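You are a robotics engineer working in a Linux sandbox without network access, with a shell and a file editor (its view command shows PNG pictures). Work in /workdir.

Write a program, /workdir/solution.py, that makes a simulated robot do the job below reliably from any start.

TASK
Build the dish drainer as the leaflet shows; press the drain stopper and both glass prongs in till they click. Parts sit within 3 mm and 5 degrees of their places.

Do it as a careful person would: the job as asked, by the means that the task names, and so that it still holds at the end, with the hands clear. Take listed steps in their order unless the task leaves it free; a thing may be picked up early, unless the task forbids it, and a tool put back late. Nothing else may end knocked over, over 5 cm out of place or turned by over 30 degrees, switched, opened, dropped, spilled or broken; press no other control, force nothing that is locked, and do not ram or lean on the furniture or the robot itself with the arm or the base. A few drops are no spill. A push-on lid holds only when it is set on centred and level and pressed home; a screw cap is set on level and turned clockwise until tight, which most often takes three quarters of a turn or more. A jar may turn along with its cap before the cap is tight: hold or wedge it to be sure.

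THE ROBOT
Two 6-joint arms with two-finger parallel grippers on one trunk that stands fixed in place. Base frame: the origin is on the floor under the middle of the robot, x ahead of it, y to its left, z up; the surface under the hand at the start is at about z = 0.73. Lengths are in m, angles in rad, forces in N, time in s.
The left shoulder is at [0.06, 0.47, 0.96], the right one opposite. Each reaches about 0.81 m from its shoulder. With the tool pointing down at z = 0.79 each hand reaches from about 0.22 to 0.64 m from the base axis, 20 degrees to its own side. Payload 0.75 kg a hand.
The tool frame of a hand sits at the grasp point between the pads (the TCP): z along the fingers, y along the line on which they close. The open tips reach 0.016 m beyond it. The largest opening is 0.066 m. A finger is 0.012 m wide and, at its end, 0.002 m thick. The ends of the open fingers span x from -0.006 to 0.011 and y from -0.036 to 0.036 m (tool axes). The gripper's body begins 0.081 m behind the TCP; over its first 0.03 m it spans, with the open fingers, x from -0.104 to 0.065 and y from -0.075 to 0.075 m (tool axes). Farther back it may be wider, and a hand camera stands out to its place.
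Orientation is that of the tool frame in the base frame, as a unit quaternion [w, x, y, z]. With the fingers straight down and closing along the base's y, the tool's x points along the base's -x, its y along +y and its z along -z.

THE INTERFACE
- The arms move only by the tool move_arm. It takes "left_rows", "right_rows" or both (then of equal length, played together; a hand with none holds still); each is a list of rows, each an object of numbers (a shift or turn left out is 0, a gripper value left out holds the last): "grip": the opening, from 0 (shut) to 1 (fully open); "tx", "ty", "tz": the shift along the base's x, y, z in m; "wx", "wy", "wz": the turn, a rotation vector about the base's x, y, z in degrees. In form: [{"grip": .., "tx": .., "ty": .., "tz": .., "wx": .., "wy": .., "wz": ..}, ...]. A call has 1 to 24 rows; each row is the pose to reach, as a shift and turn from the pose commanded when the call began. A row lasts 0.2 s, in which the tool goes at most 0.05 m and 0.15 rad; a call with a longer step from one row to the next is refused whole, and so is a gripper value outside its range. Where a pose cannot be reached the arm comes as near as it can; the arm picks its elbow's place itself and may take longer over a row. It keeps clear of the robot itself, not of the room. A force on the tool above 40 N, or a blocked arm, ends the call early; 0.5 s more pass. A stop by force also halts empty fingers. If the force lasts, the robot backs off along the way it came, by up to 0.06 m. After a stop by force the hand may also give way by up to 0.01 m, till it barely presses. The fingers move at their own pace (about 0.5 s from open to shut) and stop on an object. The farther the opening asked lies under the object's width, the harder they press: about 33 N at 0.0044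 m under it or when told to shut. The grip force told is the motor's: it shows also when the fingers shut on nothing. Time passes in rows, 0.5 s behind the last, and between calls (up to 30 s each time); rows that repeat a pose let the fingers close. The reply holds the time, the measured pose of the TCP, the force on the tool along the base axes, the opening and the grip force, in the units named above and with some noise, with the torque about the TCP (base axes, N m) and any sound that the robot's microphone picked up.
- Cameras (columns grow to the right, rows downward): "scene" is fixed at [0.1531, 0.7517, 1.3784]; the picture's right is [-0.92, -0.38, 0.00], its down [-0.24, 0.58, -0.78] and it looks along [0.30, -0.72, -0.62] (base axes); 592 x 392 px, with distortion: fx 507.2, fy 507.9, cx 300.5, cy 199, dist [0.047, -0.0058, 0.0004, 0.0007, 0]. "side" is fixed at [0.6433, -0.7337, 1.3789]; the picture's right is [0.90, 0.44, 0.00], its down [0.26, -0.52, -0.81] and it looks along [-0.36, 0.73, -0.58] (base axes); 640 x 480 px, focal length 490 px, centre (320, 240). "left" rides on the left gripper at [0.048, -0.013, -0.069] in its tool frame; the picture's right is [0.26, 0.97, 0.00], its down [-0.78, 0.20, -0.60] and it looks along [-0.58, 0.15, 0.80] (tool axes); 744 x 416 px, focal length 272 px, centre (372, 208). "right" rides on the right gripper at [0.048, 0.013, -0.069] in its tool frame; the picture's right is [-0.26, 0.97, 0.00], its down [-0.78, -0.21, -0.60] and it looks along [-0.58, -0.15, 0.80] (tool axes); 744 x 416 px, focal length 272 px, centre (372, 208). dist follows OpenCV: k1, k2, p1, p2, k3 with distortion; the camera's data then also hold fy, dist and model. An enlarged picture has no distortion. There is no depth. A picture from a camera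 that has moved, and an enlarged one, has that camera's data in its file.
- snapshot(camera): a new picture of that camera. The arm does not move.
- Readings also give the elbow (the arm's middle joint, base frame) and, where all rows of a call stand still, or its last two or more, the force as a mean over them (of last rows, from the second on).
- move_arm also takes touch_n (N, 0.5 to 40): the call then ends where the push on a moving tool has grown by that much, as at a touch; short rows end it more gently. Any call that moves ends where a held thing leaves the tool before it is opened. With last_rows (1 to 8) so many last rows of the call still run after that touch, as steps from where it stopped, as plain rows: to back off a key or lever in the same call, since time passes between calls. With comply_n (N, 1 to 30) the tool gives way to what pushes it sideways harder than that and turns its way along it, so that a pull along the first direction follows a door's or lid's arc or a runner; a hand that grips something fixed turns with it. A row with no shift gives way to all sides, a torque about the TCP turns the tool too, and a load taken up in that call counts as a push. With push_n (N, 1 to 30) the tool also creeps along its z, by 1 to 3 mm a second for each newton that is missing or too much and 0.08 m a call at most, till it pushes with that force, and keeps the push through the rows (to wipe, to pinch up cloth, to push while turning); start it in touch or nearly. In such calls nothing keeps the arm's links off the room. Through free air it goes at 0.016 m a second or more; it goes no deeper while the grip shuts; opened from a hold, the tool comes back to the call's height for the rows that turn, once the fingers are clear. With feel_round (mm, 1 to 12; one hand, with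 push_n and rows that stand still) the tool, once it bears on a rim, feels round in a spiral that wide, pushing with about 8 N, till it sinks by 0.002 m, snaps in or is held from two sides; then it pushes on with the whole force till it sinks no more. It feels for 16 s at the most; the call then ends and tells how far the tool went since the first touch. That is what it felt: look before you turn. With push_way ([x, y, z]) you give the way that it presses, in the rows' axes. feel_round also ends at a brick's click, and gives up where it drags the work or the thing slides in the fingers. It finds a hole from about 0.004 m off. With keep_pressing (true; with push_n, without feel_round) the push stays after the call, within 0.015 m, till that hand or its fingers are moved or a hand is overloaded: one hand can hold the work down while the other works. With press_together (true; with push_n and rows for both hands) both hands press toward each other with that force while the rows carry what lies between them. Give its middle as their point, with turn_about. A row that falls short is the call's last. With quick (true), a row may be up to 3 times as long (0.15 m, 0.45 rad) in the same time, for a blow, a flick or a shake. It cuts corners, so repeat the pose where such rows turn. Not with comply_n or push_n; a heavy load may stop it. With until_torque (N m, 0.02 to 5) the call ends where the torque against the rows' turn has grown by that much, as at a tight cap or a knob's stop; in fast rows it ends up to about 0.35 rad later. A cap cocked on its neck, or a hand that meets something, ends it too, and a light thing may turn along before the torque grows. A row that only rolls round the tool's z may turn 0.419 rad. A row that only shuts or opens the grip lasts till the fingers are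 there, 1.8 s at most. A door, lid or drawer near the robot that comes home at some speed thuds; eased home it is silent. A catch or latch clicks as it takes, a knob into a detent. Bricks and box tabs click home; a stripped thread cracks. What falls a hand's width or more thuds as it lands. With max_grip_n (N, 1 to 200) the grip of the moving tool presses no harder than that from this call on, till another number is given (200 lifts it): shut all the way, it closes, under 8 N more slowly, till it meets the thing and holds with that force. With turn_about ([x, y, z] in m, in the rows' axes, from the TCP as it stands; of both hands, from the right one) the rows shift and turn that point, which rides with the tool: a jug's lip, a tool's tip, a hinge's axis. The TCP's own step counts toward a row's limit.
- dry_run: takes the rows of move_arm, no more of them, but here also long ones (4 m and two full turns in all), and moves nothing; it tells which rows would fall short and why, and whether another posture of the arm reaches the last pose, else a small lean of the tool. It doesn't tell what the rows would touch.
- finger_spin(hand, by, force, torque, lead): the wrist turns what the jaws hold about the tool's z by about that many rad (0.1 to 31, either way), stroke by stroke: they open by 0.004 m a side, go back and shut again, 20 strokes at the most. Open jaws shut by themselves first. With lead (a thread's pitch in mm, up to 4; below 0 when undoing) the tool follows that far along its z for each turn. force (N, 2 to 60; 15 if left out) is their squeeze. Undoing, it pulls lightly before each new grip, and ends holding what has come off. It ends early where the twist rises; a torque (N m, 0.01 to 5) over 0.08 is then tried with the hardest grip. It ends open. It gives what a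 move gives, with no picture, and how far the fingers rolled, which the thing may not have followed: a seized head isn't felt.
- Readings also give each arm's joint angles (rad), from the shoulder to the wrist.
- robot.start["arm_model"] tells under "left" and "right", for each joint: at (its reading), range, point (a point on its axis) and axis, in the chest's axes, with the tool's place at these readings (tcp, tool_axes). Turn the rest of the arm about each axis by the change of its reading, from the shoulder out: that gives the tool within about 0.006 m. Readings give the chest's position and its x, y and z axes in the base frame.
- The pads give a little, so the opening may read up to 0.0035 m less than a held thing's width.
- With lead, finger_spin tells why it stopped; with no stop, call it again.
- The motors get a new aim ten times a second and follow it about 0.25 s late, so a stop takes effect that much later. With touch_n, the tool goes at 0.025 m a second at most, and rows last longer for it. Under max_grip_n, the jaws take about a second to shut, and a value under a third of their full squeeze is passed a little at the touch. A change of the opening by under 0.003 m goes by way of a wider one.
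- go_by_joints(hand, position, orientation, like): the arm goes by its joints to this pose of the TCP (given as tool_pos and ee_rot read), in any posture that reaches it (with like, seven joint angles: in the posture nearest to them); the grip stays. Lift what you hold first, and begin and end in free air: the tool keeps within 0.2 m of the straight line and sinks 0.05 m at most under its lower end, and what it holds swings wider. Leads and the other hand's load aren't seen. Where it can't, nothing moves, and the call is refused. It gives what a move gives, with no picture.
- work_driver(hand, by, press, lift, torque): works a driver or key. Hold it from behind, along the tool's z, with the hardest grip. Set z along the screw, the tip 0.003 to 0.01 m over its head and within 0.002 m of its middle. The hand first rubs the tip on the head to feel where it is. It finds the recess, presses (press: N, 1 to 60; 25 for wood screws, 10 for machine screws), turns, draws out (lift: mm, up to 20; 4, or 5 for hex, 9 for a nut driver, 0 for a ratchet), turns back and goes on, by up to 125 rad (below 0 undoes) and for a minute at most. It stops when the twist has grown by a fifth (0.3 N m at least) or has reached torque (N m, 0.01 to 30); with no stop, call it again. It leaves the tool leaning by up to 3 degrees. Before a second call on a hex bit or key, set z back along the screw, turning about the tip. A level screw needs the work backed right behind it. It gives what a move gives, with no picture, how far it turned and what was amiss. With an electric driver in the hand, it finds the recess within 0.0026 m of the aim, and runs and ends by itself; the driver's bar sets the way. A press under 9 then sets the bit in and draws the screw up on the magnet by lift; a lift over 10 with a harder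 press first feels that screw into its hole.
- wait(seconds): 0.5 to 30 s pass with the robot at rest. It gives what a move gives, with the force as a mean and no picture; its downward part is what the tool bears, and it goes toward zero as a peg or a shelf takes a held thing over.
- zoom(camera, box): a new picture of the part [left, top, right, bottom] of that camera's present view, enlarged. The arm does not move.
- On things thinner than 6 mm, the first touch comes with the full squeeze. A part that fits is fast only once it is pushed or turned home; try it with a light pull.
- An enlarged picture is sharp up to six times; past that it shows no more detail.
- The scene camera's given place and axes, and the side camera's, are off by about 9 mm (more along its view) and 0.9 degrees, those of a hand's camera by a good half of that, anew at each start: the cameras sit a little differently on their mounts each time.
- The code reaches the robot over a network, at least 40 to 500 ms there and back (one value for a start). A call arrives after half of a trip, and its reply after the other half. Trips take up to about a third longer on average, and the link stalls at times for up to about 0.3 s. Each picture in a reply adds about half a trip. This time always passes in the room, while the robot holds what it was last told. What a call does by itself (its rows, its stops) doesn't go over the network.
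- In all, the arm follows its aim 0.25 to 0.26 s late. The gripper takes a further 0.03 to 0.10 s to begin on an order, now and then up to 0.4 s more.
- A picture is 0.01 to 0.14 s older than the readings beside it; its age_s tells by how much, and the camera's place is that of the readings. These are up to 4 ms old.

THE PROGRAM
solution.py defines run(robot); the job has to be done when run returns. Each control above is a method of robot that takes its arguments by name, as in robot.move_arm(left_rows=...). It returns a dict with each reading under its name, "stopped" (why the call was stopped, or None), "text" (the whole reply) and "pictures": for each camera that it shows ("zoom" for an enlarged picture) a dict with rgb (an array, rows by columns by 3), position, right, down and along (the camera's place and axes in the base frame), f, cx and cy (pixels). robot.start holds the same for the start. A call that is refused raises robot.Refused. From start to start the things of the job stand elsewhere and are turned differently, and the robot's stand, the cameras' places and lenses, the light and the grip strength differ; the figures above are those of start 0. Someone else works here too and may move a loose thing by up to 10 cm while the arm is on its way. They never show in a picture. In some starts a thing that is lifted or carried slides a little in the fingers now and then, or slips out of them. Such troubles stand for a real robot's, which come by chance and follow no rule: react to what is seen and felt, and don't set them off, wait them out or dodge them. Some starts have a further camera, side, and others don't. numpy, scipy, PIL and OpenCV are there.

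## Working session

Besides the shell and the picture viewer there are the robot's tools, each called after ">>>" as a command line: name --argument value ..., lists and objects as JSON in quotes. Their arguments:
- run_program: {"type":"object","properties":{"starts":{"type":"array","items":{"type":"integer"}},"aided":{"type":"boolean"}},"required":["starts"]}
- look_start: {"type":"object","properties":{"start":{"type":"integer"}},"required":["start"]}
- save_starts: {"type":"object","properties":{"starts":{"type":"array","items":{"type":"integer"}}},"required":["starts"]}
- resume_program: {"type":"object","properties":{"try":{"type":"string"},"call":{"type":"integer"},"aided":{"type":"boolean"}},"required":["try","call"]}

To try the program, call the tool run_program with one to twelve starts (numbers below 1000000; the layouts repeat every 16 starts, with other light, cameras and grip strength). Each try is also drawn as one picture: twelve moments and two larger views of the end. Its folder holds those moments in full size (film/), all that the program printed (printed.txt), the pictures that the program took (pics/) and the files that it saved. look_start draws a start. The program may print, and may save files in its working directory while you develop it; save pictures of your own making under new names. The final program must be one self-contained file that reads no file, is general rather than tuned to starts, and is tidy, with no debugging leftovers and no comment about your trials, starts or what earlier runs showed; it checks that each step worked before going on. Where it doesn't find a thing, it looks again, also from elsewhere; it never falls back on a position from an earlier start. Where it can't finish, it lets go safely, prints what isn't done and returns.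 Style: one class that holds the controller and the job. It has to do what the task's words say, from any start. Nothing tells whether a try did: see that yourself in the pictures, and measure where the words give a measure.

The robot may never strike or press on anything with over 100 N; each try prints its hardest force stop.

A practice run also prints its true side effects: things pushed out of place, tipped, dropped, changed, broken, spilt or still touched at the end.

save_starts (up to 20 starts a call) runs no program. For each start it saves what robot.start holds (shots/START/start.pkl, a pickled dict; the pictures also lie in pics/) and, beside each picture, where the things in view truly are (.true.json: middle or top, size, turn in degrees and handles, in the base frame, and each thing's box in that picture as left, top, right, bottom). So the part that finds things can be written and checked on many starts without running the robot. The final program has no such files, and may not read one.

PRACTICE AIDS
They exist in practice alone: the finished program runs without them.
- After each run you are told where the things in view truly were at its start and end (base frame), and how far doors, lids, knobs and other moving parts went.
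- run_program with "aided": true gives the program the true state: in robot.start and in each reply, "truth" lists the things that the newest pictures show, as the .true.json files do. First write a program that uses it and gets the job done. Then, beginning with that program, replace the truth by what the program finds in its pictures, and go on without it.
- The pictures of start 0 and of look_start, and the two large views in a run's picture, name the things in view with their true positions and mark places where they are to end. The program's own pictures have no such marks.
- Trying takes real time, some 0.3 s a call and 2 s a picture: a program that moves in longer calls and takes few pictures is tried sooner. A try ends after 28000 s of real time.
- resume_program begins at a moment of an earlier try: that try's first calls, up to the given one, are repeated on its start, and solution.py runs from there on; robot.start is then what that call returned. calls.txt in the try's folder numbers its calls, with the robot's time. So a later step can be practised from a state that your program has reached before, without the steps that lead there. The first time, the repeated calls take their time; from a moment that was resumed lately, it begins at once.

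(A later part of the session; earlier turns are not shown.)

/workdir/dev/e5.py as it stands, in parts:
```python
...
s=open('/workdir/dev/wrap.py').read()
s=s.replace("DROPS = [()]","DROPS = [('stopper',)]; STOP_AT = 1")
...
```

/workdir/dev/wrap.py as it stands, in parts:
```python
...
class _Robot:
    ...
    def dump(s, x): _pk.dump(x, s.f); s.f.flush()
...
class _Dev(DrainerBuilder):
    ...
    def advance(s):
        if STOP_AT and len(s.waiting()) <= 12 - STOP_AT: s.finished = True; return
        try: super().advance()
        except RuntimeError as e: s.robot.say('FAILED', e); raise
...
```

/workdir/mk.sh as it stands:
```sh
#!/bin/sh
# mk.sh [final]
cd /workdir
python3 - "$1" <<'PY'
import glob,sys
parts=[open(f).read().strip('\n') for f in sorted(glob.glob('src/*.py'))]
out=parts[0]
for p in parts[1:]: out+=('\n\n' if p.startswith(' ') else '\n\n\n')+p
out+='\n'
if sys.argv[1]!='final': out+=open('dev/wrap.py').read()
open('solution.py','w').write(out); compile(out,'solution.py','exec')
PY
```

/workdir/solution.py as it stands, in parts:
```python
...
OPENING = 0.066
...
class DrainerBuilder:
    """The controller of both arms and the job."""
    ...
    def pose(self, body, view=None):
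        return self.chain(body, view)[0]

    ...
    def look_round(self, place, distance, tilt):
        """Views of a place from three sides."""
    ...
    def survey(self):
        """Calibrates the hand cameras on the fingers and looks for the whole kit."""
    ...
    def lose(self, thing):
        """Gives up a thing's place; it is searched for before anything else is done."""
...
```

```bash
cd /workdir/dev; grep -hv "^hoop" ../tmp/f_a.txt ../tmp/f_b.txt | awk '$4>5' | sort | head -40; (time python3 t9.py 0 2 9 12 13 14) 2>&1 | cut -c1-330
```

```text
divider 0 25 10.55 strain 0.1 room -3 rim z5 table -0.1 
divider 11 25 7.94 strain 0.1 room 4 prong_holder z-25 table -0.6 
divider 13 24 7.30 strain 0.3 room -1 rim z-8 table -0.1 
divider 14 23 8.44 strain 1.1 room -5 hoop z-114 table 1.0 
divider 14 24 11.46 strain 0.8 room -3 rim z-8 table -0.1 
divider 14 25 6.41 strain 0.6 room -0 rim z-8 table 1.0 
divider 4 22 36.15 strain 0.4 room -12 stopper z-8 table 5.7 onbase
divider 9 23 8.53 strain 0.0 room -1 divider_rack z5 table -3.3 
divider 9 24 9.83 strain 1.8 room -3 divider_rack z-25 table 0.2 
prong 10 26 19.46 strain 2.5 room 24 prong_holder z5 table -3.8 
prong 10 29 14.20 strain 0.1 room 3 prong_holder z5 table -3.2 
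prong 10 31 14.52 strain 0.4 room -15 cup z-114 table -3.2 
prong 11 26 20.02 strain 10.7 room -3 prong_holder z-8 table -1.5 
prong 11 27 5.84 strain 0.5 room 1 cup z-98 table 4.0 
prong 13 26 5.78 strain 2.6 room 9 prong z-98 table 4.0 
prong 14 26 12.93 strain 0.1 room -9 hoop z-98 table 2.8 
prong 15 31 6.57 strain 1.4 room 0 cup z-70 table 4.0 
prong 2 33 7.72 strain 6.3 room 6 prong_holder z-8 table 3.3 
prong 3 29 14.54 strain 0.2 room 19 divider_rack z-90 table -3.2 
prong 3 32 15.46 strain 0.9 room 8 prong_holder z-25 table -3.2 
prong 6 28 11.94 strain 0.1 room -4 rail z-8 table 11.3 onbase
prong 8 31 5.09 strain 0.2 room -1 rim z-8 table 8.8 onbase
prong 9 32 8.32 strain 0.0 room -4 cup z-76 table 13.0 onbase
stopper 1 1 9.60 strain 0.0 room 9 rim z5 table -1.7 
stopper 11 3 11.63 strain 0.0 room 3 prong_holder z14 table -1.8 
stopper 12 3 14.20 strain 0.0 room 1 cup z-8 table -2.1 
stopper 13 1 11.96 strain 0.3 room 5 divider_rack z14 table -2.1 
stopper 3 0 7.25 strain 1.0 room -1 rail z5 table 3.1 
stopper 3 2 9.22 strain 0.2 room -2 rail z5 table 2.8 
stopper 3 3 12.66 strain 0.1 room -5 rail z-8 table 2.0 
stopper 4 0 20.45 strain 0.0 room -5 prong_holder z5 table -21.1 
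stopper 4 2 12.90 strain 1.6 room -3 rim z5 table -2.1 
stopper 5 1 7.14 strain 0.1 room 2 cup z-70 table 6.9 
stopper 6 0 8.24 strain 0.5 room -1 rail z-8 table 3.1 
stopper 6 1 11.06 strain 0.0 room -3 rim z5 table 3.1 
stopper 7 1 6.23 strain 0.5 room -0 rim z5 table 3.1 
stopper 7 2 5.82 strain 0.3 room -0 rim z14 table 6.0 
stopper 9 1 5.80 strain 0.5 room 1 rim z-8 table 2.0 
0  sR5/0:0.1 rL5/0:0.1 rL35/0:1.3[SLIDE l[-10   4] x394 at[ -47 -103] room40] hL0/0:0.1 hL0/0:0.1 hL0/0:0.1 hL5/0:0.1 hL15/0:0.2 cR0/0:0.1 dR10/0:0.2 pR15/0:0.1 pR15/0:0.1 53s
2  sR0/0:0.0 rL25/0:0.4 rR15/0:13.3!![SLIDE l[-10  -8] x439 at[  -1 -103] room81][SLIDE l[0 9] x439 at[-158    3] room195] hL5/0:0.1 hL10/0:0.1 hL20/0:0.2 hL25/10:0.6 hL40/19:1.0 cR0/0:0.1 dR10/0:0.1 pR5/0:0.0 pR5/0:0.0 46s
9  sR0/0:0.3 rL20/0:0.2[SLIDE r[-8  0] x413 at[  -3 -103] room58] rL25/0:0.9[SLIDE r[-2  1] x388 at[ -53 -103] room33] hL0/0:0.1 hL5/0:0.1 hL20/0:0.2 hL25/19:0.7 hL45/19:1.2 cR5/0:0.1 dR0/0:0.1 pR0/0:0.0 pR0/0:0.0 49s
12  sR5/0:0.9 rR0/0:0.1 rR35/0:0.8[SLIDE r[-10   3] x374 at[ -53 -103] room25] hL5/0:0.1 hL15/0:0.1 hL20/0:0.4 hL25/0:2.0 hL20/10:2.3>R60/19(29) cR0/0:0.1 dR5/0:0.1 pR0/0:0.0 pR0/0:0.0 55s
13  sR0/0:0.0 rR20/0:0.4 rR15/0:7.7!![SLIDE l[-10  -3] x443 at[ -51 -103] room84][SLIDE l[0 9] x443 at[-158   -1] room165] hL5/0:0.1 hL10/0:0.1 hL20/0:0.2 hL25/19:0.6 hL35/19:1.6 cR5/0:0.1 dR15/0:0.2 pR5/0:0.0 pR10/0:0.0 48s
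14  sR20/0:0.7 rR5/0:0.1 rR19/0:0.9[SLIDE r[-10   6] x327 at[ -47 -103] room175] hL30/0:0.3 hL50/19:1.6 hL55/9:1.7>R25/19(30) hL50/9:1.8>R30/19(30) hL60/9:1.7>R20/19(29) cR10/0:0.1 dR10/0:0.4 pR10/0:0.0 pR20/0:0.1 68s

real	5m21.175s
user	5m6.043s
sys	0m3.994s
```

```bash
cd /workdir; cp dev/wrap.py tmp/wrap_main.py; ./mk.sh; cat >> solution.py <<'PY'
class _Cup(_Dev):
    dropped = False
    def follow(s, arm, waypoints, pace=0.035, opening=None, push=None):
        part = arm.held
        if part and push is None and len(waypoints) > 16 and s.plan:
            dice = np.random.default_rng(int(s.robot.start['pictures']['left']['rgb'].sum() % 100000))
            k = len(waypoints) - 1 - dice.integers(1, 9)
            DrainerBuilder.follow(s, arm, waypoints[:k - 3], pace)
            s.lose(part); DrainerBuilder.follow(s, arm, waypoints[k - 3:k + 2], pace, OPENING); s.dropped = part; raise RuntimeError('test drop')
        DrainerBuilder.follow(s, arm, waypoints, pace, opening, push)
    def build(s):
        s.seats.sort(key=lambda q: q.kind not in ('stopper', 'cup')); s.survey(); s.SLIDES = 0
        for _ in range(12):
            with suppress(RuntimeError): s.advance()
            if s.dropped: break
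        far = s.look_round(s.dropped.lost_at, 0.33, -5); tr = s.robot.truth
        B = [t for t in tr if t['name'] == 'drainer base'][0]; C = [t for t in tr if t['name'] == 'cutlery cup'][0]
        c = np.array(C['centre']) + (s.pose(s.base) @ [.001, 0, .012, 1])[:3] - B['centre']
        close = s.look_round(c, 0.21, 0); print(C['tilt'])
        for v in far + close: v.image = v.image.astype('u1')
        _pk.dump(({k: v for k, v in vars(s).items() if k != 'robot'}, far, close, c, C), open('cup.pkl', 'wb'))
def run(robot): _Cup(_Robot(robot)).build()
PY
```

```text
(no output)
```

>>> run_program --starts '[0,3,5,6,7,8,9,10,11,12,14,15]' --aided true

```text
start 0: the program ran to its end; ended at 89 s after 49 calls; force stops 0; side effects: none; picture: runs/037_start0/film.png
truly, at the start (base frame, m): drainer base middle [0.494, -0.008, 0.742], turned -89.0 degrees; drainer rail middle [0.273, 0.077, 0.741], turned -92.0 degrees; drainer rail middle [0.328, -0.156, 0.741], turned -76.0 degrees; plate hoop middle [0.434, 0.403, 0.789], turned -82.0 degrees; plate hoop middle [0.439, 0.365, 0.789], turned -82.0 degrees; plate hoop middle [0.444, 0.327, 0.789], turned -82.0 degrees; plate hoop middle [0.449, 0.29, 0.789], turned -82.0 degrees; plate hoop middle [0.454, 0.252, 0.789], turned -82.0 degrees; cutlery cup middle [0.439, -0.251, 0.775], turned -87.0 degrees; cup divider middle [0.412, -0.374, 0.792], turned -81.0 degrees; glass prong middle [0.618, -0.279, 0.793], turned 99.0 degrees; glass prong middle [0.626, -0.331, 0.793], turned 99.0 degrees; drain stopper middle [0.308, -0.292, 0.743], turned -37.0 degrees; hoop holder middle [0.444, 0.327, 0.752], turned -82.0 degrees; divider rack middle [0.412, -0.374, 0.75], turned -81.0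 degrees; prong holder middle [0.622, -0.305, 0.74], turned -81.0 degrees
truly, at the end (base frame, m): drainer base middle [0.494, -0.008, 0.742], turned -89.0 degrees; drainer rail middle [0.273, 0.077, 0.741], turned -92.0 degrees; drainer rail middle [0.328, -0.156, 0.741], turned -76.0 degrees; plate hoop middle [0.434, 0.403, 0.789], turned -82.0 degrees; plate hoop middle [0.439, 0.365, 0.789], turned -82.0 degrees; plate hoop middle [0.444, 0.327, 0.789], turned -82.0 degrees; plate hoop middle [0.449, 0.29, 0.789], turned -82.0 degrees; plate hoop middle [0.454, 0.252, 0.789], turned -82.0 degrees; cutlery cup middle [0.439, -0.251, 0.775], turned -87.0 degrees; cup divider middle [0.412, -0.374, 0.792], turned -81.0 degrees; glass prong middle [0.618, -0.279, 0.793], turned 99.0 degrees; glass prong middle [0.626, -0.331, 0.793], turned 99.0 degrees; drain stopper middle [0.428, -0.187, 0.743], turned -3.0 degrees; divider rack middle [0.412, -0.374, 0.75], turned -81.0 degrees; prong holder middle [0.622, -0.305, 0.74], turned -81.0 degrees; leaflet middle [0.727, -0.001, 0.863], turned -91.0 degrees
0

start 3: the program ran to its end; ended at 133 s after 73 calls; force stops 0; side effects: none; picture: runs/037_start3/film.png
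truly, at the start (base frame, m): drainer base middle [0.546, 0.113, 0.742], turned -90.0 degrees; drainer rail middle [0.342, 0.202, 0.741], turned -79.0 degrees; drainer rail middle [0.384, -0.064, 0.741], turned -91.0 degrees; plate hoop middle [0.504, 0.502, 0.789], turned -80.0 degrees; plate hoop middle [0.511, 0.465, 0.789], turned -80.0 degrees; plate hoop middle [0.517, 0.427, 0.789], turned -80.0 degrees; plate hoop middle [0.524, 0.39, 0.789], turned -80.0 degrees; plate hoop middle [0.531, 0.352, 0.789], turned -80.0 degrees; cutlery cup middle [0.476, -0.144, 0.775], turned -93.0 degrees; cup divider middle [0.606, -0.297, 0.792], turned -65.0 degrees; glass prong middle [0.582, -0.097, 0.793], turned 86.0 degrees; glass prong middle [0.579, -0.149, 0.793], turned 86.0 degrees; drain stopper middle [0.356, 0.068, 0.743], turned -63.0 degrees; hoop holder middle [0.517, 0.427, 0.752], turned -80.0 degrees; prong holder middle [0.58, -0.123, 0.74], turned -94.0 degrees
truly, at the end (base frame, m): drainer base middle [0.546, 0.113, 0.742], turned -90.0 degrees; drainer rail middle [0.342, 0.202, 0.741], turned -79.0 degrees; drainer rail middle [0.383, -0.064, 0.741], turned -90.0 degrees; plate hoop middle [0.504, 0.502, 0.789], turned -80.0 degrees; plate hoop middle [0.511, 0.465, 0.789], turned -80.0 degrees; plate hoop middle [0.517, 0.427, 0.789], turned -80.0 degrees; plate hoop middle [0.524, 0.39, 0.789], turned -80.0 degrees; plate hoop middle [0.531, 0.352, 0.789], turned -80.0 degrees; cutlery cup middle [0.476, -0.144, 0.775], turned -93.0 degrees; cup divider middle [0.606, -0.297, 0.792], turned -65.0 degrees; glass prong middle [0.582, -0.097, 0.793], turned 86.0 degrees; glass prong middle [0.579, -0.149, 0.793], turned 86.0 degrees;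 drain stopper middle [0.418, 0.03, 0.741], turned -95.0 degrees; prong holder middle [0.58, -0.123, 0.74], turned -94.0 degrees; divider rack middle [0.606, -0.297, 0.75], turned -65.0 degrees; leaflet middle [0.775, 0.076, 0.863], turned -90.0 degrees
0

start 5: the program ran to its end; ended at 81 s after 49 calls; force stops 0; side effects: none; picture: runs/037_start5/film.png
truly, at the start (base frame, m): drainer base middle [0.458, -0.071, 0.742], turned -88.0 degrees; drainer rail middle [0.271, 0.098, 0.741], turned 116.0 degrees; drainer rail middle [0.271, -0.167, 0.741], turned -109.0 degrees; plate hoop middle [0.495, 0.345, 0.789], turned -71.0 degrees; plate hoop middle [0.507, 0.309, 0.789], turned -71.0 degrees; plate hoop middle [0.52, 0.273, 0.789], turned -71.0 degrees; plate hoop middle [0.532, 0.237, 0.789], turned -71.0 degrees; plate hoop middle [0.545, 0.201, 0.789], turned -71.0 degrees; cutlery cup middle [0.294, -0.419, 0.775], turned -78.0 degrees; cup divider middle [0.285, -0.318, 0.792], turned -96.0 degrees; glass prong middle [0.549, -0.337, 0.793], turned 62.0 degrees; glass prong middle [0.524, -0.383, 0.793], turned 62.0 degrees; drain stopper middle [0.412, -0.439, 0.743], turned -85.0 degrees; divider rack middle [0.285, -0.318, 0.75], turned -96.0 degrees; hoop holder middle [0.52, 0.273, 0.752], turned -71.0 degrees; prong holder middle [0.537, -0.36, 0.74], turned -118.0 degrees
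truly, at the end (base frame, m): drainer base middle [0.458, -0.071, 0.742], turned -88.0 degrees; drainer rail middle [0.271, 0.098, 0.741], turned 116.0 degrees; drainer rail middle [0.271, -0.167, 0.741], turned -109.0 degrees; plate hoop middle [0.495, 0.345, 0.789], turned -71.0 degrees; plate hoop middle [0.507, 0.309, 0.789], turned -71.0 degrees; plate hoop middle [0.52, 0.273, 0.789], turned -71.0 degrees; plate hoop middle [0.532, 0.237, 0.789], turned -71.0 degrees; plate hoop middle [0.545, 0.201, 0.789], turned -71.0 degrees; cutlery cup middle [0.294, -0.419, 0.775], turned -78.0 degrees; cup divider middle [0.285, -0.318, 0.792], turned -96.0 degrees; glass prong middle [0.549, -0.337, 0.793], turned 62.0 degrees; glass prong middle [0.524, -0.383, 0.793], turned 62.0 degrees; drain stopper middle [0.43, -0.27, 0.744], turned -56.0 degrees; divider rack middle [0.285, -0.318, 0.75], turned -96.0 degrees; prong holder middle [0.537, -0.36, 0.74], turned -118.0 degrees
0

start 6: the program ran to its end; ended at 83 s after 50 calls; force stops 0; side effects: none; picture: runs/037_start6/film.png
truly, at the start (base frame, m): drainer base middle [0.42, -0.047, 0.742], turned -89.0 degrees; drainer rail middle [0.269, 0.088, 0.741], turned 89.0 degrees; drainer rail middle [0.263, -0.155, 0.741], turned -84.0 degrees; plate hoop middle [0.481, 0.342, 0.789], turned -107.0 degrees; plate hoop middle [0.47, 0.306, 0.789], turned -107.0 degrees; plate hoop middle [0.459, 0.269, 0.789], turned -107.0 degrees; plate hoop middle [0.449, 0.233, 0.789], turned -107.0 degrees; plate hoop middle [0.438, 0.196, 0.789], turned -107.0 degrees; cutlery cup middle [0.307, -0.379, 0.775], turned 8.0 degrees; cup divider middle [0.435, -0.37, 0.792], turned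 -85.0 degrees; glass prong middle [0.522, -0.333, 0.793], turned 87.0 degrees; glass prong middle [0.519, -0.385, 0.793], turned 87.0 degrees; drain stopper middle [0.235, -0.287, 0.743], turned -136.0 degrees; hoop holder middle [0.459, 0.269, 0.752], turned -107.0 degrees; divider rack middle [0.435, -0.37, 0.75], turned -85.0 degrees; leaflet middle [0.678, -0.093, 0.863], turned -89.0 degrees
truly, at the end (base frame, m): drainer base middle [0.42, -0.047, 0.742], turned -89.0 degrees; drainer rail middle [0.269, 0.088, 0.741], turned 89.0 degrees; drainer rail middle [0.262, -0.155, 0.741], turned -84.0 degrees; plate hoop middle [0.481, 0.342, 0.789], turned -107.0 degrees; plate hoop middle [0.47, 0.306, 0.789], turned -107.0 degrees; plate hoop middle [0.459, 0.269, 0.789], turned -107.0 degrees; plate hoop middle [0.449, 0.233, 0.789], turned -107.0 degrees; plate hoop middle [0.438, 0.196, 0.789], turned -107.0 degrees; cutlery cup middle [0.307, -0.379, 0.775], turned 8.0 degrees; cup divider middle [0.435, -0.37, 0.792], turned -85.0 degrees; glass prong middle [0.522, -0.333, 0.793], turned 87.0 degrees; glass prong middle [0.519, -0.385, 0.793], turned 87.0 degrees; drain stopper middle [0.301, -0.181, 0.744], turned -91.0 degrees; divider rack middle [0.435, -0.37, 0.75], turned -85.0 degrees; prong holder middle [0.52, -0.359, 0.74], turned -93.0 degrees; leaflet middle [0.678, -0.093, 0.863], turned -89.0 degrees
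0

start 7: the program ran to its end; ended at 80 s after 49 calls; force stops 0; side effects: none; picture: runs/037_start7/film.png
truly, at the start (base frame, m): drainer base middle [0.471, -0.08, 0.742], turned -93.0 degrees; drainer rail middle [0.364, 0.214, 0.741], turned 108.0 degrees; drainer rail middle [0.287, 0.059, 0.741], turned -89.0 degrees; plate hoop middle [0.538, 0.351, 0.789], turned -98.0 degrees; plate hoop middle [0.533, 0.313, 0.789], turned -98.0 degrees; plate hoop middle [0.527, 0.276, 0.789], turned -98.0 degrees; plate hoop middle [0.522, 0.238, 0.789], turned -98.0 degrees; plate hoop middle [0.516, 0.2, 0.789], turned -98.0 degrees; cutlery cup middle [0.299, -0.235, 0.775], turned -175.0 degrees; cup divider middle [0.48, -0.449, 0.792], turned -65.0 degrees; glass prong middle [0.566, -0.293, 0.793], turned 95.0 degrees; glass prong middle [0.571, -0.345, 0.793], turned 95.0 degrees; drain stopper middle [0.321, -0.124, 0.743], turned -153.0 degrees; hoop holder middle [0.527, 0.276, 0.752], turned -98.0 degrees; prong holder middle [0.568, -0.319, 0.74], turned -85.0 degrees
truly, at the end (base frame, m): drainer base middle [0.471, -0.08, 0.742], turned -93.0 degrees; drainer rail middle [0.364, 0.214, 0.741], turned 108.0 degrees; drainer rail middle [0.287, 0.059, 0.741], turned -89.0 degrees; plate hoop middle [0.538, 0.351, 0.789], turned -98.0 degrees; plate hoop middle [0.533, 0.313, 0.789], turned -98.0 degrees; plate hoop middle [0.527, 0.276, 0.789], turned -98.0 degrees; plate hoop middle [0.522, 0.238, 0.789], turned -98.0 degrees; plate hoop middle [0.516, 0.2, 0.789], turned -98.0 degrees; cutlery cup middle [0.299, -0.235, 0.775], turned -175.0 degrees; cup divider middle [0.48, -0.449, 0.792], turned -65.0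 degrees; glass prong middle [0.566, -0.293, 0.793], turned 95.0 degrees; glass prong middle [0.571, -0.345, 0.793], turned 95.0 degrees; drain stopper middle [0.333, -0.147, 0.744], turned -145.0 degrees; prong holder middle [0.568, -0.319, 0.74], turned -85.0 degrees; divider rack middle [0.48, -0.449, 0.75], turned -65.0 degrees; leaflet middle [0.727, -0.116, 0.863], turned -91.0 degrees
0

start 8: the program ran to its end; ended at 91 s after 49 calls; force stops 0; side effects: none; picture: runs/037_start8/film.png
truly, at the start (base frame, m): drainer base middle [0.468, -0.022, 0.742], turned -89.0 degrees; drainer rail middle [0.299, 0.111, 0.741], turned -80.0 degrees; drainer rail middle [0.328, -0.118, 0.741], turned -90.0 degrees; plate hoop middle [0.499, 0.406, 0.789], turned -96.0 degrees; plate hoop middle [0.495, 0.369, 0.789], turned -96.0 degrees; plate hoop middle [0.491, 0.331, 0.789], turned -96.0 degrees; plate hoop middle [0.487, 0.293, 0.789], turned -96.0 degrees; plate hoop middle [0.484, 0.255, 0.789], turned -96.0 degrees; cutlery cup middle [0.338, -0.343, 0.775], turned -115.0 degrees; cup divider middle [0.435, -0.386, 0.792], turned -97.0 degrees; glass prong middle [0.568, -0.276, 0.793], turned 91.0 degrees; glass prong middle [0.568, -0.328, 0.793], turned 91.0 degrees; drain stopper middle [0.283, -0.251, 0.743], turned -162.0 degrees; hoop holder middle [0.491, 0.331, 0.752], turned -96.0 degrees; divider rack middle [0.435, -0.386, 0.75], turned -97.0 degrees; prong holder middle [0.568, -0.302, 0.74], turned -89.0 degrees
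truly, at the end (base frame, m): drainer base middle [0.468, -0.022, 0.742], turned -89.0 degrees; drainer rail middle [0.299, 0.111, 0.741], turned -80.0 degrees; drainer rail middle [0.328, -0.118, 0.741], turned -90.0 degrees; plate hoop middle [0.499, 0.406, 0.789], turned -96.0 degrees; plate hoop middle [0.495, 0.369, 0.789], turned -96.0 degrees; plate hoop middle [0.491, 0.331, 0.789], turned -96.0 degrees; plate hoop middle [0.487, 0.293, 0.789], turned -96.0 degrees; plate hoop middle [0.484, 0.255, 0.789], turned -96.0 degrees; cutlery cup middle [0.338, -0.343, 0.775], turned -115.0 degrees; cup divider middle [0.435, -0.386, 0.792], turned -97.0 degrees; glass prong middle [0.568, -0.276, 0.793], turned 91.0 degrees; glass prong middle [0.568, -0.328, 0.793], turned 91.0 degrees; drain stopper middle [0.265, -0.226, 0.741], turned -32.0 degrees; divider rack middle [0.435, -0.386, 0.75], turned -97.0 degrees; prong holder middle [0.568, -0.302, 0.74], turned -89.0 degrees
0

start 9: the program ran to its end; ended at 99 s after 50 calls; force stops 0; side effects: none; picture: runs/037_start9/film.png
truly, at the start (base frame, m): drainer base middle [0.488, -0.054, 0.742], turned -88.0 degrees; drainer rail middle [0.302, 0.19, 0.741], turned 75.0 degrees; drainer rail middle [0.313, -0.098, 0.741], turned 112.0 degrees; plate hoop middle [0.439, 0.314, 0.789], turned -93.0 degrees; plate hoop middle [0.437, 0.276, 0.789], turned -93.0 degrees; plate hoop middle [0.435, 0.238, 0.789], turned -93.0 degrees; plate hoop middle [0.433, 0.2, 0.789], turned -93.0 degrees; plate hoop middle [0.431, 0.162, 0.789], turned -93.0 degrees; cutlery cup middle [0.45, -0.299, 0.775], turned -168.0 degrees; cup divider middle [0.519, -0.448, 0.792], turned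 -73.0 degrees; glass prong middle [0.548, -0.263, 0.793], turned 90.0 degrees; glass prong middle [0.548, -0.315, 0.793], turned 90.0 degrees; drain stopper middle [0.383, -0.346, 0.743], turned -88.0 degrees; hoop holder middle [0.435, 0.238, 0.752], turned -93.0 degrees; prong holder middle [0.548, -0.289, 0.74], turned -90.0 degrees; divider rack middle [0.519, -0.448, 0.75], turned -73.0 degrees
truly, at the end (base frame, m): drainer base middle [0.488, -0.054, 0.742], turned -88.0 degrees; drainer rail middle [0.302, 0.19, 0.741], turned 75.0 degrees; drainer rail middle [0.313, -0.098, 0.741], turned 112.0 degrees; plate hoop middle [0.439, 0.314, 0.789], turned -93.0 degrees; plate hoop middle [0.437, 0.276, 0.789], turned -93.0 degrees; plate hoop middle [0.435, 0.238, 0.789], turned -93.0 degrees; plate hoop middle [0.433, 0.2, 0.789], turned -93.0 degrees; plate hoop middle [0.431, 0.162, 0.789], turned -93.0 degrees; cutlery cup middle [0.45, -0.299, 0.775], turned -168.0 degrees; cup divider middle [0.519, -0.448, 0.792], turned -73.0 degrees; glass prong middle [0.548, -0.263, 0.793], turned 90.0 degrees; glass prong middle [0.548, -0.315, 0.793], turned 90.0 degrees; drain stopper middle [0.312, -0.301, 0.741], turned -76.0 degrees; prong holder middle [0.548, -0.289, 0.74], turned -90.0 degrees; divider rack middle [0.519, -0.448, 0.75], turned -73.0 degrees; leaflet middle [0.719, -0.086, 0.863], turned -90.0 degrees
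0

start 10: the program ran to its end; ended at 93 s after 50 calls; force stops 0; side effects: none; picture: runs/037_start10/film.png
truly, at the start (base frame, m): drainer base middle [0.571, 0.01, 0.742], turned -89.0 degrees; drainer rail middle [0.419, 0.261, 0.741], turned -96.0 degrees; drainer rail middle [0.386, -0.091, 0.741], turned -91.0 degrees; plate hoop middle [0.604, 0.447, 0.789], turned -118.0 degrees; plate hoop middle [0.586, 0.413, 0.789], turned -118.0 degrees; plate hoop middle [0.568, 0.38, 0.789], turned -118.0 degrees; plate hoop middle [0.55, 0.346, 0.789], turned -118.0 degrees; plate hoop middle [0.532, 0.313, 0.789], turned -118.0 degrees; cutlery cup middle [0.438, -0.345, 0.775], turned 45.0 degrees; cup divider middle [0.549, -0.297, 0.792], turned -73.0 degrees; glass prong middle [0.709, -0.201, 0.793], turned 91.0 degrees; glass prong middle [0.71, -0.253, 0.793], turned 91.0 degrees; drain stopper middle [0.48, -0.244, 0.743], turned 84.0 degrees; hoop holder middle [0.568, 0.38, 0.752], turned -118.0 degrees; divider rack middle [0.549, -0.297, 0.75], turned -73.0 degrees
truly, at the end (base frame, m): drainer base middle [0.571, 0.01, 0.742], turned -89.0 degrees; drainer rail middle [0.419, 0.261, 0.741], turned -96.0 degrees; drainer rail middle [0.386, -0.091, 0.741], turned -91.0 degrees; plate hoop middle [0.604, 0.447, 0.789], turned -118.0 degrees; plate hoop middle [0.586, 0.413, 0.789], turned -118.0 degrees; plate hoop middle [0.568, 0.38, 0.789], turned -118.0 degrees; plate hoop middle [0.55, 0.346, 0.789], turned -118.0 degrees; plate hoop middle [0.532, 0.313, 0.789], turned -118.0 degrees; cutlery cup middle [0.438, -0.345, 0.775], turned 45.0 degrees; cup divider middle [0.549, -0.297, 0.792], turned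 -73.0 degrees; glass prong middle [0.709, -0.201, 0.793], turned 91.0 degrees; glass prong middle [0.71, -0.253, 0.793], turned 91.0 degrees; drain stopper middle [0.511, -0.045, 0.75], turned -13.0 degrees; divider rack middle [0.549, -0.297, 0.75], turned -73.0 degrees; prong holder middle [0.709, -0.227, 0.74], turned -89.0 degrees
0

start 11: the program ran to its end; ended at 92 s after 49 calls; force stops 0; side effects: none; picture: runs/037_start11/film.png
truly, at the start (base frame, m): drainer base middle [0.552, 0.047, 0.742], turned -86.0 degrees; drainer rail middle [0.365, 0.237, 0.741], turned 68.0 degrees; drainer rail middle [0.337, -0.167, 0.741], turned 90.0 degrees; plate hoop middle [0.553, 0.441, 0.789], turned -100.0 degrees; plate hoop middle [0.546, 0.404, 0.789], turned -100.0 degrees; plate hoop middle [0.54, 0.366, 0.789], turned -100.0 degrees; plate hoop middle [0.533, 0.329, 0.789], turned -100.0 degrees; plate hoop middle [0.527, 0.291, 0.789], turned -100.0 degrees; cutlery cup middle [0.424, -0.212, 0.775], turned 20.0 degrees; cup divider middle [0.509, -0.293, 0.792], turned -98.0 degrees; glass prong middle [0.591, -0.193, 0.793], turned 93.0 degrees; glass prong middle [0.593, -0.245, 0.793], turned 93.0 degrees; drain stopper middle [0.529, -0.378, 0.743], turned -3.0 degrees; divider rack middle [0.509, -0.293, 0.75], turned -98.0 degrees; prong holder middle [0.592, -0.219, 0.74], turned -87.0 degrees; hoop holder middle [0.54, 0.366, 0.752], turned -100.0 degrees
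truly, at the end (base frame, m): drainer base middle [0.552, 0.047, 0.742], turned -86.0 degrees; drainer rail middle [0.365, 0.237, 0.741], turned 68.0 degrees; drainer rail middle [0.337, -0.167, 0.741], turned 90.0 degrees; plate hoop middle [0.553, 0.441, 0.789], turned -100.0 degrees; plate hoop middle [0.546, 0.404, 0.789], turned -100.0 degrees; plate hoop middle [0.54, 0.366, 0.789], turned -100.0 degrees; plate hoop middle [0.533, 0.329, 0.789], turned -100.0 degrees; plate hoop middle [0.527, 0.291, 0.789], turned -100.0 degrees; cutlery cup middle [0.408, -0.297, 0.775], turned 19.0 degrees; cup divider middle [0.509, -0.293, 0.792], turned -98.0 degrees; glass prong middle [0.591, -0.193, 0.793], turned 93.0 degrees; glass prong middle [0.593, -0.245, 0.793], turned 93.0 degrees; drain stopper middle [0.542, -0.251, 0.744], turned -32.0 degrees; divider rack middle [0.509, -0.293, 0.75], turned -98.0 degrees; prong holder middle [0.592, -0.219, 0.74], turned -87.0 degrees; leaflet middle [0.787, 0.03, 0.863], turned -90.0 degrees
0

start 12: the program ran to its end; ended at 88 s after 49 calls; force stops 0; side effects: none; picture: runs/037_start12/film.png
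truly, at the start (base frame, m): drainer base middle [0.474, -0.095, 0.742], turned -92.0 degrees; drainer rail middle [0.303, 0.167, 0.741], turned -103.0 degrees; drainer rail middle [0.325, -0.089, 0.741], turned -86.0 degrees; plate hoop middle [0.495, 0.3, 0.789], turned -112.0 degrees; plate hoop middle [0.481, 0.265, 0.789], turned -112.0 degrees; plate hoop middle [0.466, 0.23, 0.789], turned -112.0 degrees; plate hoop middle [0.452, 0.194, 0.789], turned -112.0 degrees; plate hoop middle [0.437, 0.159, 0.789], turned -112.0 degrees; cutlery cup middle [0.431, -0.313, 0.775], turned -94.0 degrees; cup divider middle [0.448, -0.404, 0.792], turned -55.0 degrees; glass prong middle [0.565, -0.309, 0.793], turned 90.0 degrees; glass prong middle [0.564, -0.361, 0.793], turned 90.0 degrees; drain stopper middle [0.371, -0.372, 0.743], turned 85.0 degrees; hoop holder middle [0.466, 0.23, 0.752], turned -112.0 degrees; divider rack middle [0.448, -0.404, 0.75], turned -55.0 degrees; prong holder middle [0.564, -0.335, 0.74], turned -90.0 degrees
truly, at the end (base frame, m): drainer base middle [0.474, -0.095, 0.742], turned -92.0 degrees; drainer rail middle [0.303, 0.167, 0.741], turned -103.0 degrees; drainer rail middle [0.325, -0.089, 0.741], turned -86.0 degrees; plate hoop middle [0.495, 0.3, 0.789], turned -112.0 degrees; plate hoop middle [0.481, 0.265, 0.789], turned -112.0 degrees; plate hoop middle [0.466, 0.23, 0.789], turned -112.0 degrees; plate hoop middle [0.452, 0.194, 0.789], turned -112.0 degrees; plate hoop middle [0.437, 0.159, 0.789], turned -112.0 degrees; cutlery cup middle [0.431, -0.313, 0.775], turned -94.0 degrees; cup divider middle [0.448, -0.404, 0.792], turned -55.0 degrees; glass prong middle [0.565, -0.309, 0.793], turned 90.0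 degrees; glass prong middle [0.564, -0.361, 0.793], turned 90.0 degrees; drain stopper middle [0.39, -0.33, 0.833], turned 82.0 degrees; divider rack middle [0.448, -0.404, 0.75], turned -55.0 degrees; prong holder middle [0.564, -0.335, 0.74], turned -90.0 degrees; leaflet middle [0.711, -0.076, 0.863], turned -91.0 degrees
0

start 14: the program ran to its end; ended at 95 s after 49 calls; force stops 0; side effects: none; picture: runs/037_start14/film.png
truly, at the start (base frame, m): drainer base middle [0.427, -0.129, 0.742], turned 90.0 degrees; drainer rail middle [0.248, 0.086, 0.741], turned -82.0 degrees; drainer rail middle [0.269, -0.189, 0.741], turned -97.0 degrees; plate hoop middle [0.418, 0.282, 0.789], turned -60.0 degrees; plate hoop middle [0.437, 0.249, 0.789], turned -60.0 degrees; plate hoop middle [0.455, 0.216, 0.789], turned -60.0 degrees; plate hoop middle [0.474, 0.183, 0.789], turned -60.0 degrees; plate hoop middle [0.493, 0.15, 0.789], turned -60.0 degrees; cutlery cup middle [0.542, -0.487, 0.775], turned 139.0 degrees; cup divider middle [0.261, -0.358, 0.792], turned -121.0 degrees; glass prong middle [0.527, -0.337, 0.793], turned 90.0 degrees; glass prong middle [0.527, -0.389, 0.793], turned 90.0 degrees; drain stopper middle [0.404, -0.453, 0.743], turned 169.0 degrees; hoop holder middle [0.455, 0.216, 0.752], turned -60.0 degrees; divider rack middle [0.261, -0.358, 0.75], turned -121.0 degrees; prong holder middle [0.527, -0.363, 0.74], turned -90.0 degrees
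truly, at the end (base frame, m): drainer base middle [0.427, -0.129, 0.742], turned 90.0 degrees; drainer rail middle [0.248, 0.086, 0.741], turned -82.0 degrees; drainer rail middle [0.269, -0.189, 0.741], turned -97.0 degrees; plate hoop middle [0.418, 0.282, 0.789], turned -60.0 degrees; plate hoop middle [0.437, 0.249, 0.789], turned -60.0 degrees; plate hoop middle [0.455, 0.216, 0.789], turned -60.0 degrees; plate hoop middle [0.474, 0.183, 0.789], turned -60.0 degrees; plate hoop middle [0.493, 0.15, 0.789], turned -60.0 degrees; cutlery cup middle [0.542, -0.487, 0.775], turned 139.0 degrees; cup divider middle [0.261, -0.358, 0.792], turned -121.0 degrees; glass prong middle [0.527, -0.337, 0.793], turned 90.0 degrees; glass prong middle [0.527, -0.389, 0.793], turned 90.0 degrees; drain stopper middle [0.506, -0.324, 0.763], turned 160.0 degrees; prong holder middle [0.527, -0.363, 0.74], turned -90.0 degrees; leaflet middle [0.671, -0.142, 0.863], turned -91.0 degrees; divider rack middle [0.261, -0.358, 0.75], turned -121.0 degrees
0

start 15: the program ran to its end; ended at 121 s after 65 calls; force stops 0; side effects: none; picture: runs/037_start15/film.png
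truly, at the start (base frame, m): drainer base middle [0.452, 0.084, 0.742], turned -92.0 degrees; drainer rail middle [0.224, 0.268, 0.741], turned 86.0 degrees; drainer rail middle [0.213, -0.151, 0.741], turned 89.0 degrees; plate hoop middle [0.335, 0.473, 0.789], turned -77.0 degrees; plate hoop middle [0.343, 0.436, 0.789], turned -77.0 degrees; plate hoop middle [0.352, 0.398, 0.789], turned -77.0 degrees; plate hoop middle [0.36, 0.361, 0.789], turned -77.0 degrees; plate hoop middle [0.368, 0.324, 0.789], turned -77.0 degrees; cutlery cup middle [0.3, -0.148, 0.775], turned -62.0 degrees; cup divider middle [0.436, -0.257, 0.792], turned -57.0 degrees; glass prong middle [0.542, -0.173, 0.793], turned 86.0 degrees; glass prong middle [0.538, -0.225, 0.793], turned 86.0 degrees; drain stopper middle [0.409, -0.18, 0.743], turned 121.0 degrees; hoop holder middle [0.352, 0.398, 0.752], turned -77.0 degrees; divider rack middle [0.436, -0.257, 0.75], turned -57.0 degrees; prong holder middle [0.54, -0.199, 0.74], turned -94.0 degrees
truly, at the end (base frame, m): drainer base middle [0.452, 0.084, 0.742], turned -92.0 degrees; drainer rail middle [0.224, 0.268, 0.741], turned 86.0 degrees; drainer rail middle [0.213, -0.151, 0.741], turned 89.0 degrees; plate hoop middle [0.335, 0.473, 0.789], turned -77.0 degrees; plate hoop middle [0.343, 0.436, 0.789], turned -77.0 degrees; plate hoop middle [0.352, 0.398, 0.789], turned -77.0 degrees; plate hoop middle [0.36, 0.361, 0.789], turned -77.0 degrees; plate hoop middle [0.368, 0.324, 0.789], turned -77.0 degrees; cutlery cup middle [0.3, -0.148, 0.775], turned -62.0 degrees; cup divider middle [0.436, -0.257, 0.792], turned -57.0 degrees; glass prong middle [0.542, -0.173, 0.793], turned 86.0 degrees; glass prong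 middle [0.538, -0.225, 0.793], turned 86.0 degrees; drain stopper middle [0.371, -0.153, 0.741], turned -72.0 degrees; divider rack middle [0.436, -0.257, 0.75], turned -57.0 degrees; prong holder middle [0.54, -0.199, 0.74], turned -94.0 degrees; leaflet middle [0.686, 0.063, 0.863], turned -90.0 degrees
0
```

```bash
cd /workdir; sed -i "s/q.kind not in ('stopper', 'cup')/q.kind != 'cup'/; s/dice.integers(1, 9)/dice.integers(1, 5)/" solution.py; cp solution.py tmp/sol_038.py
```

```text
(no output)
```

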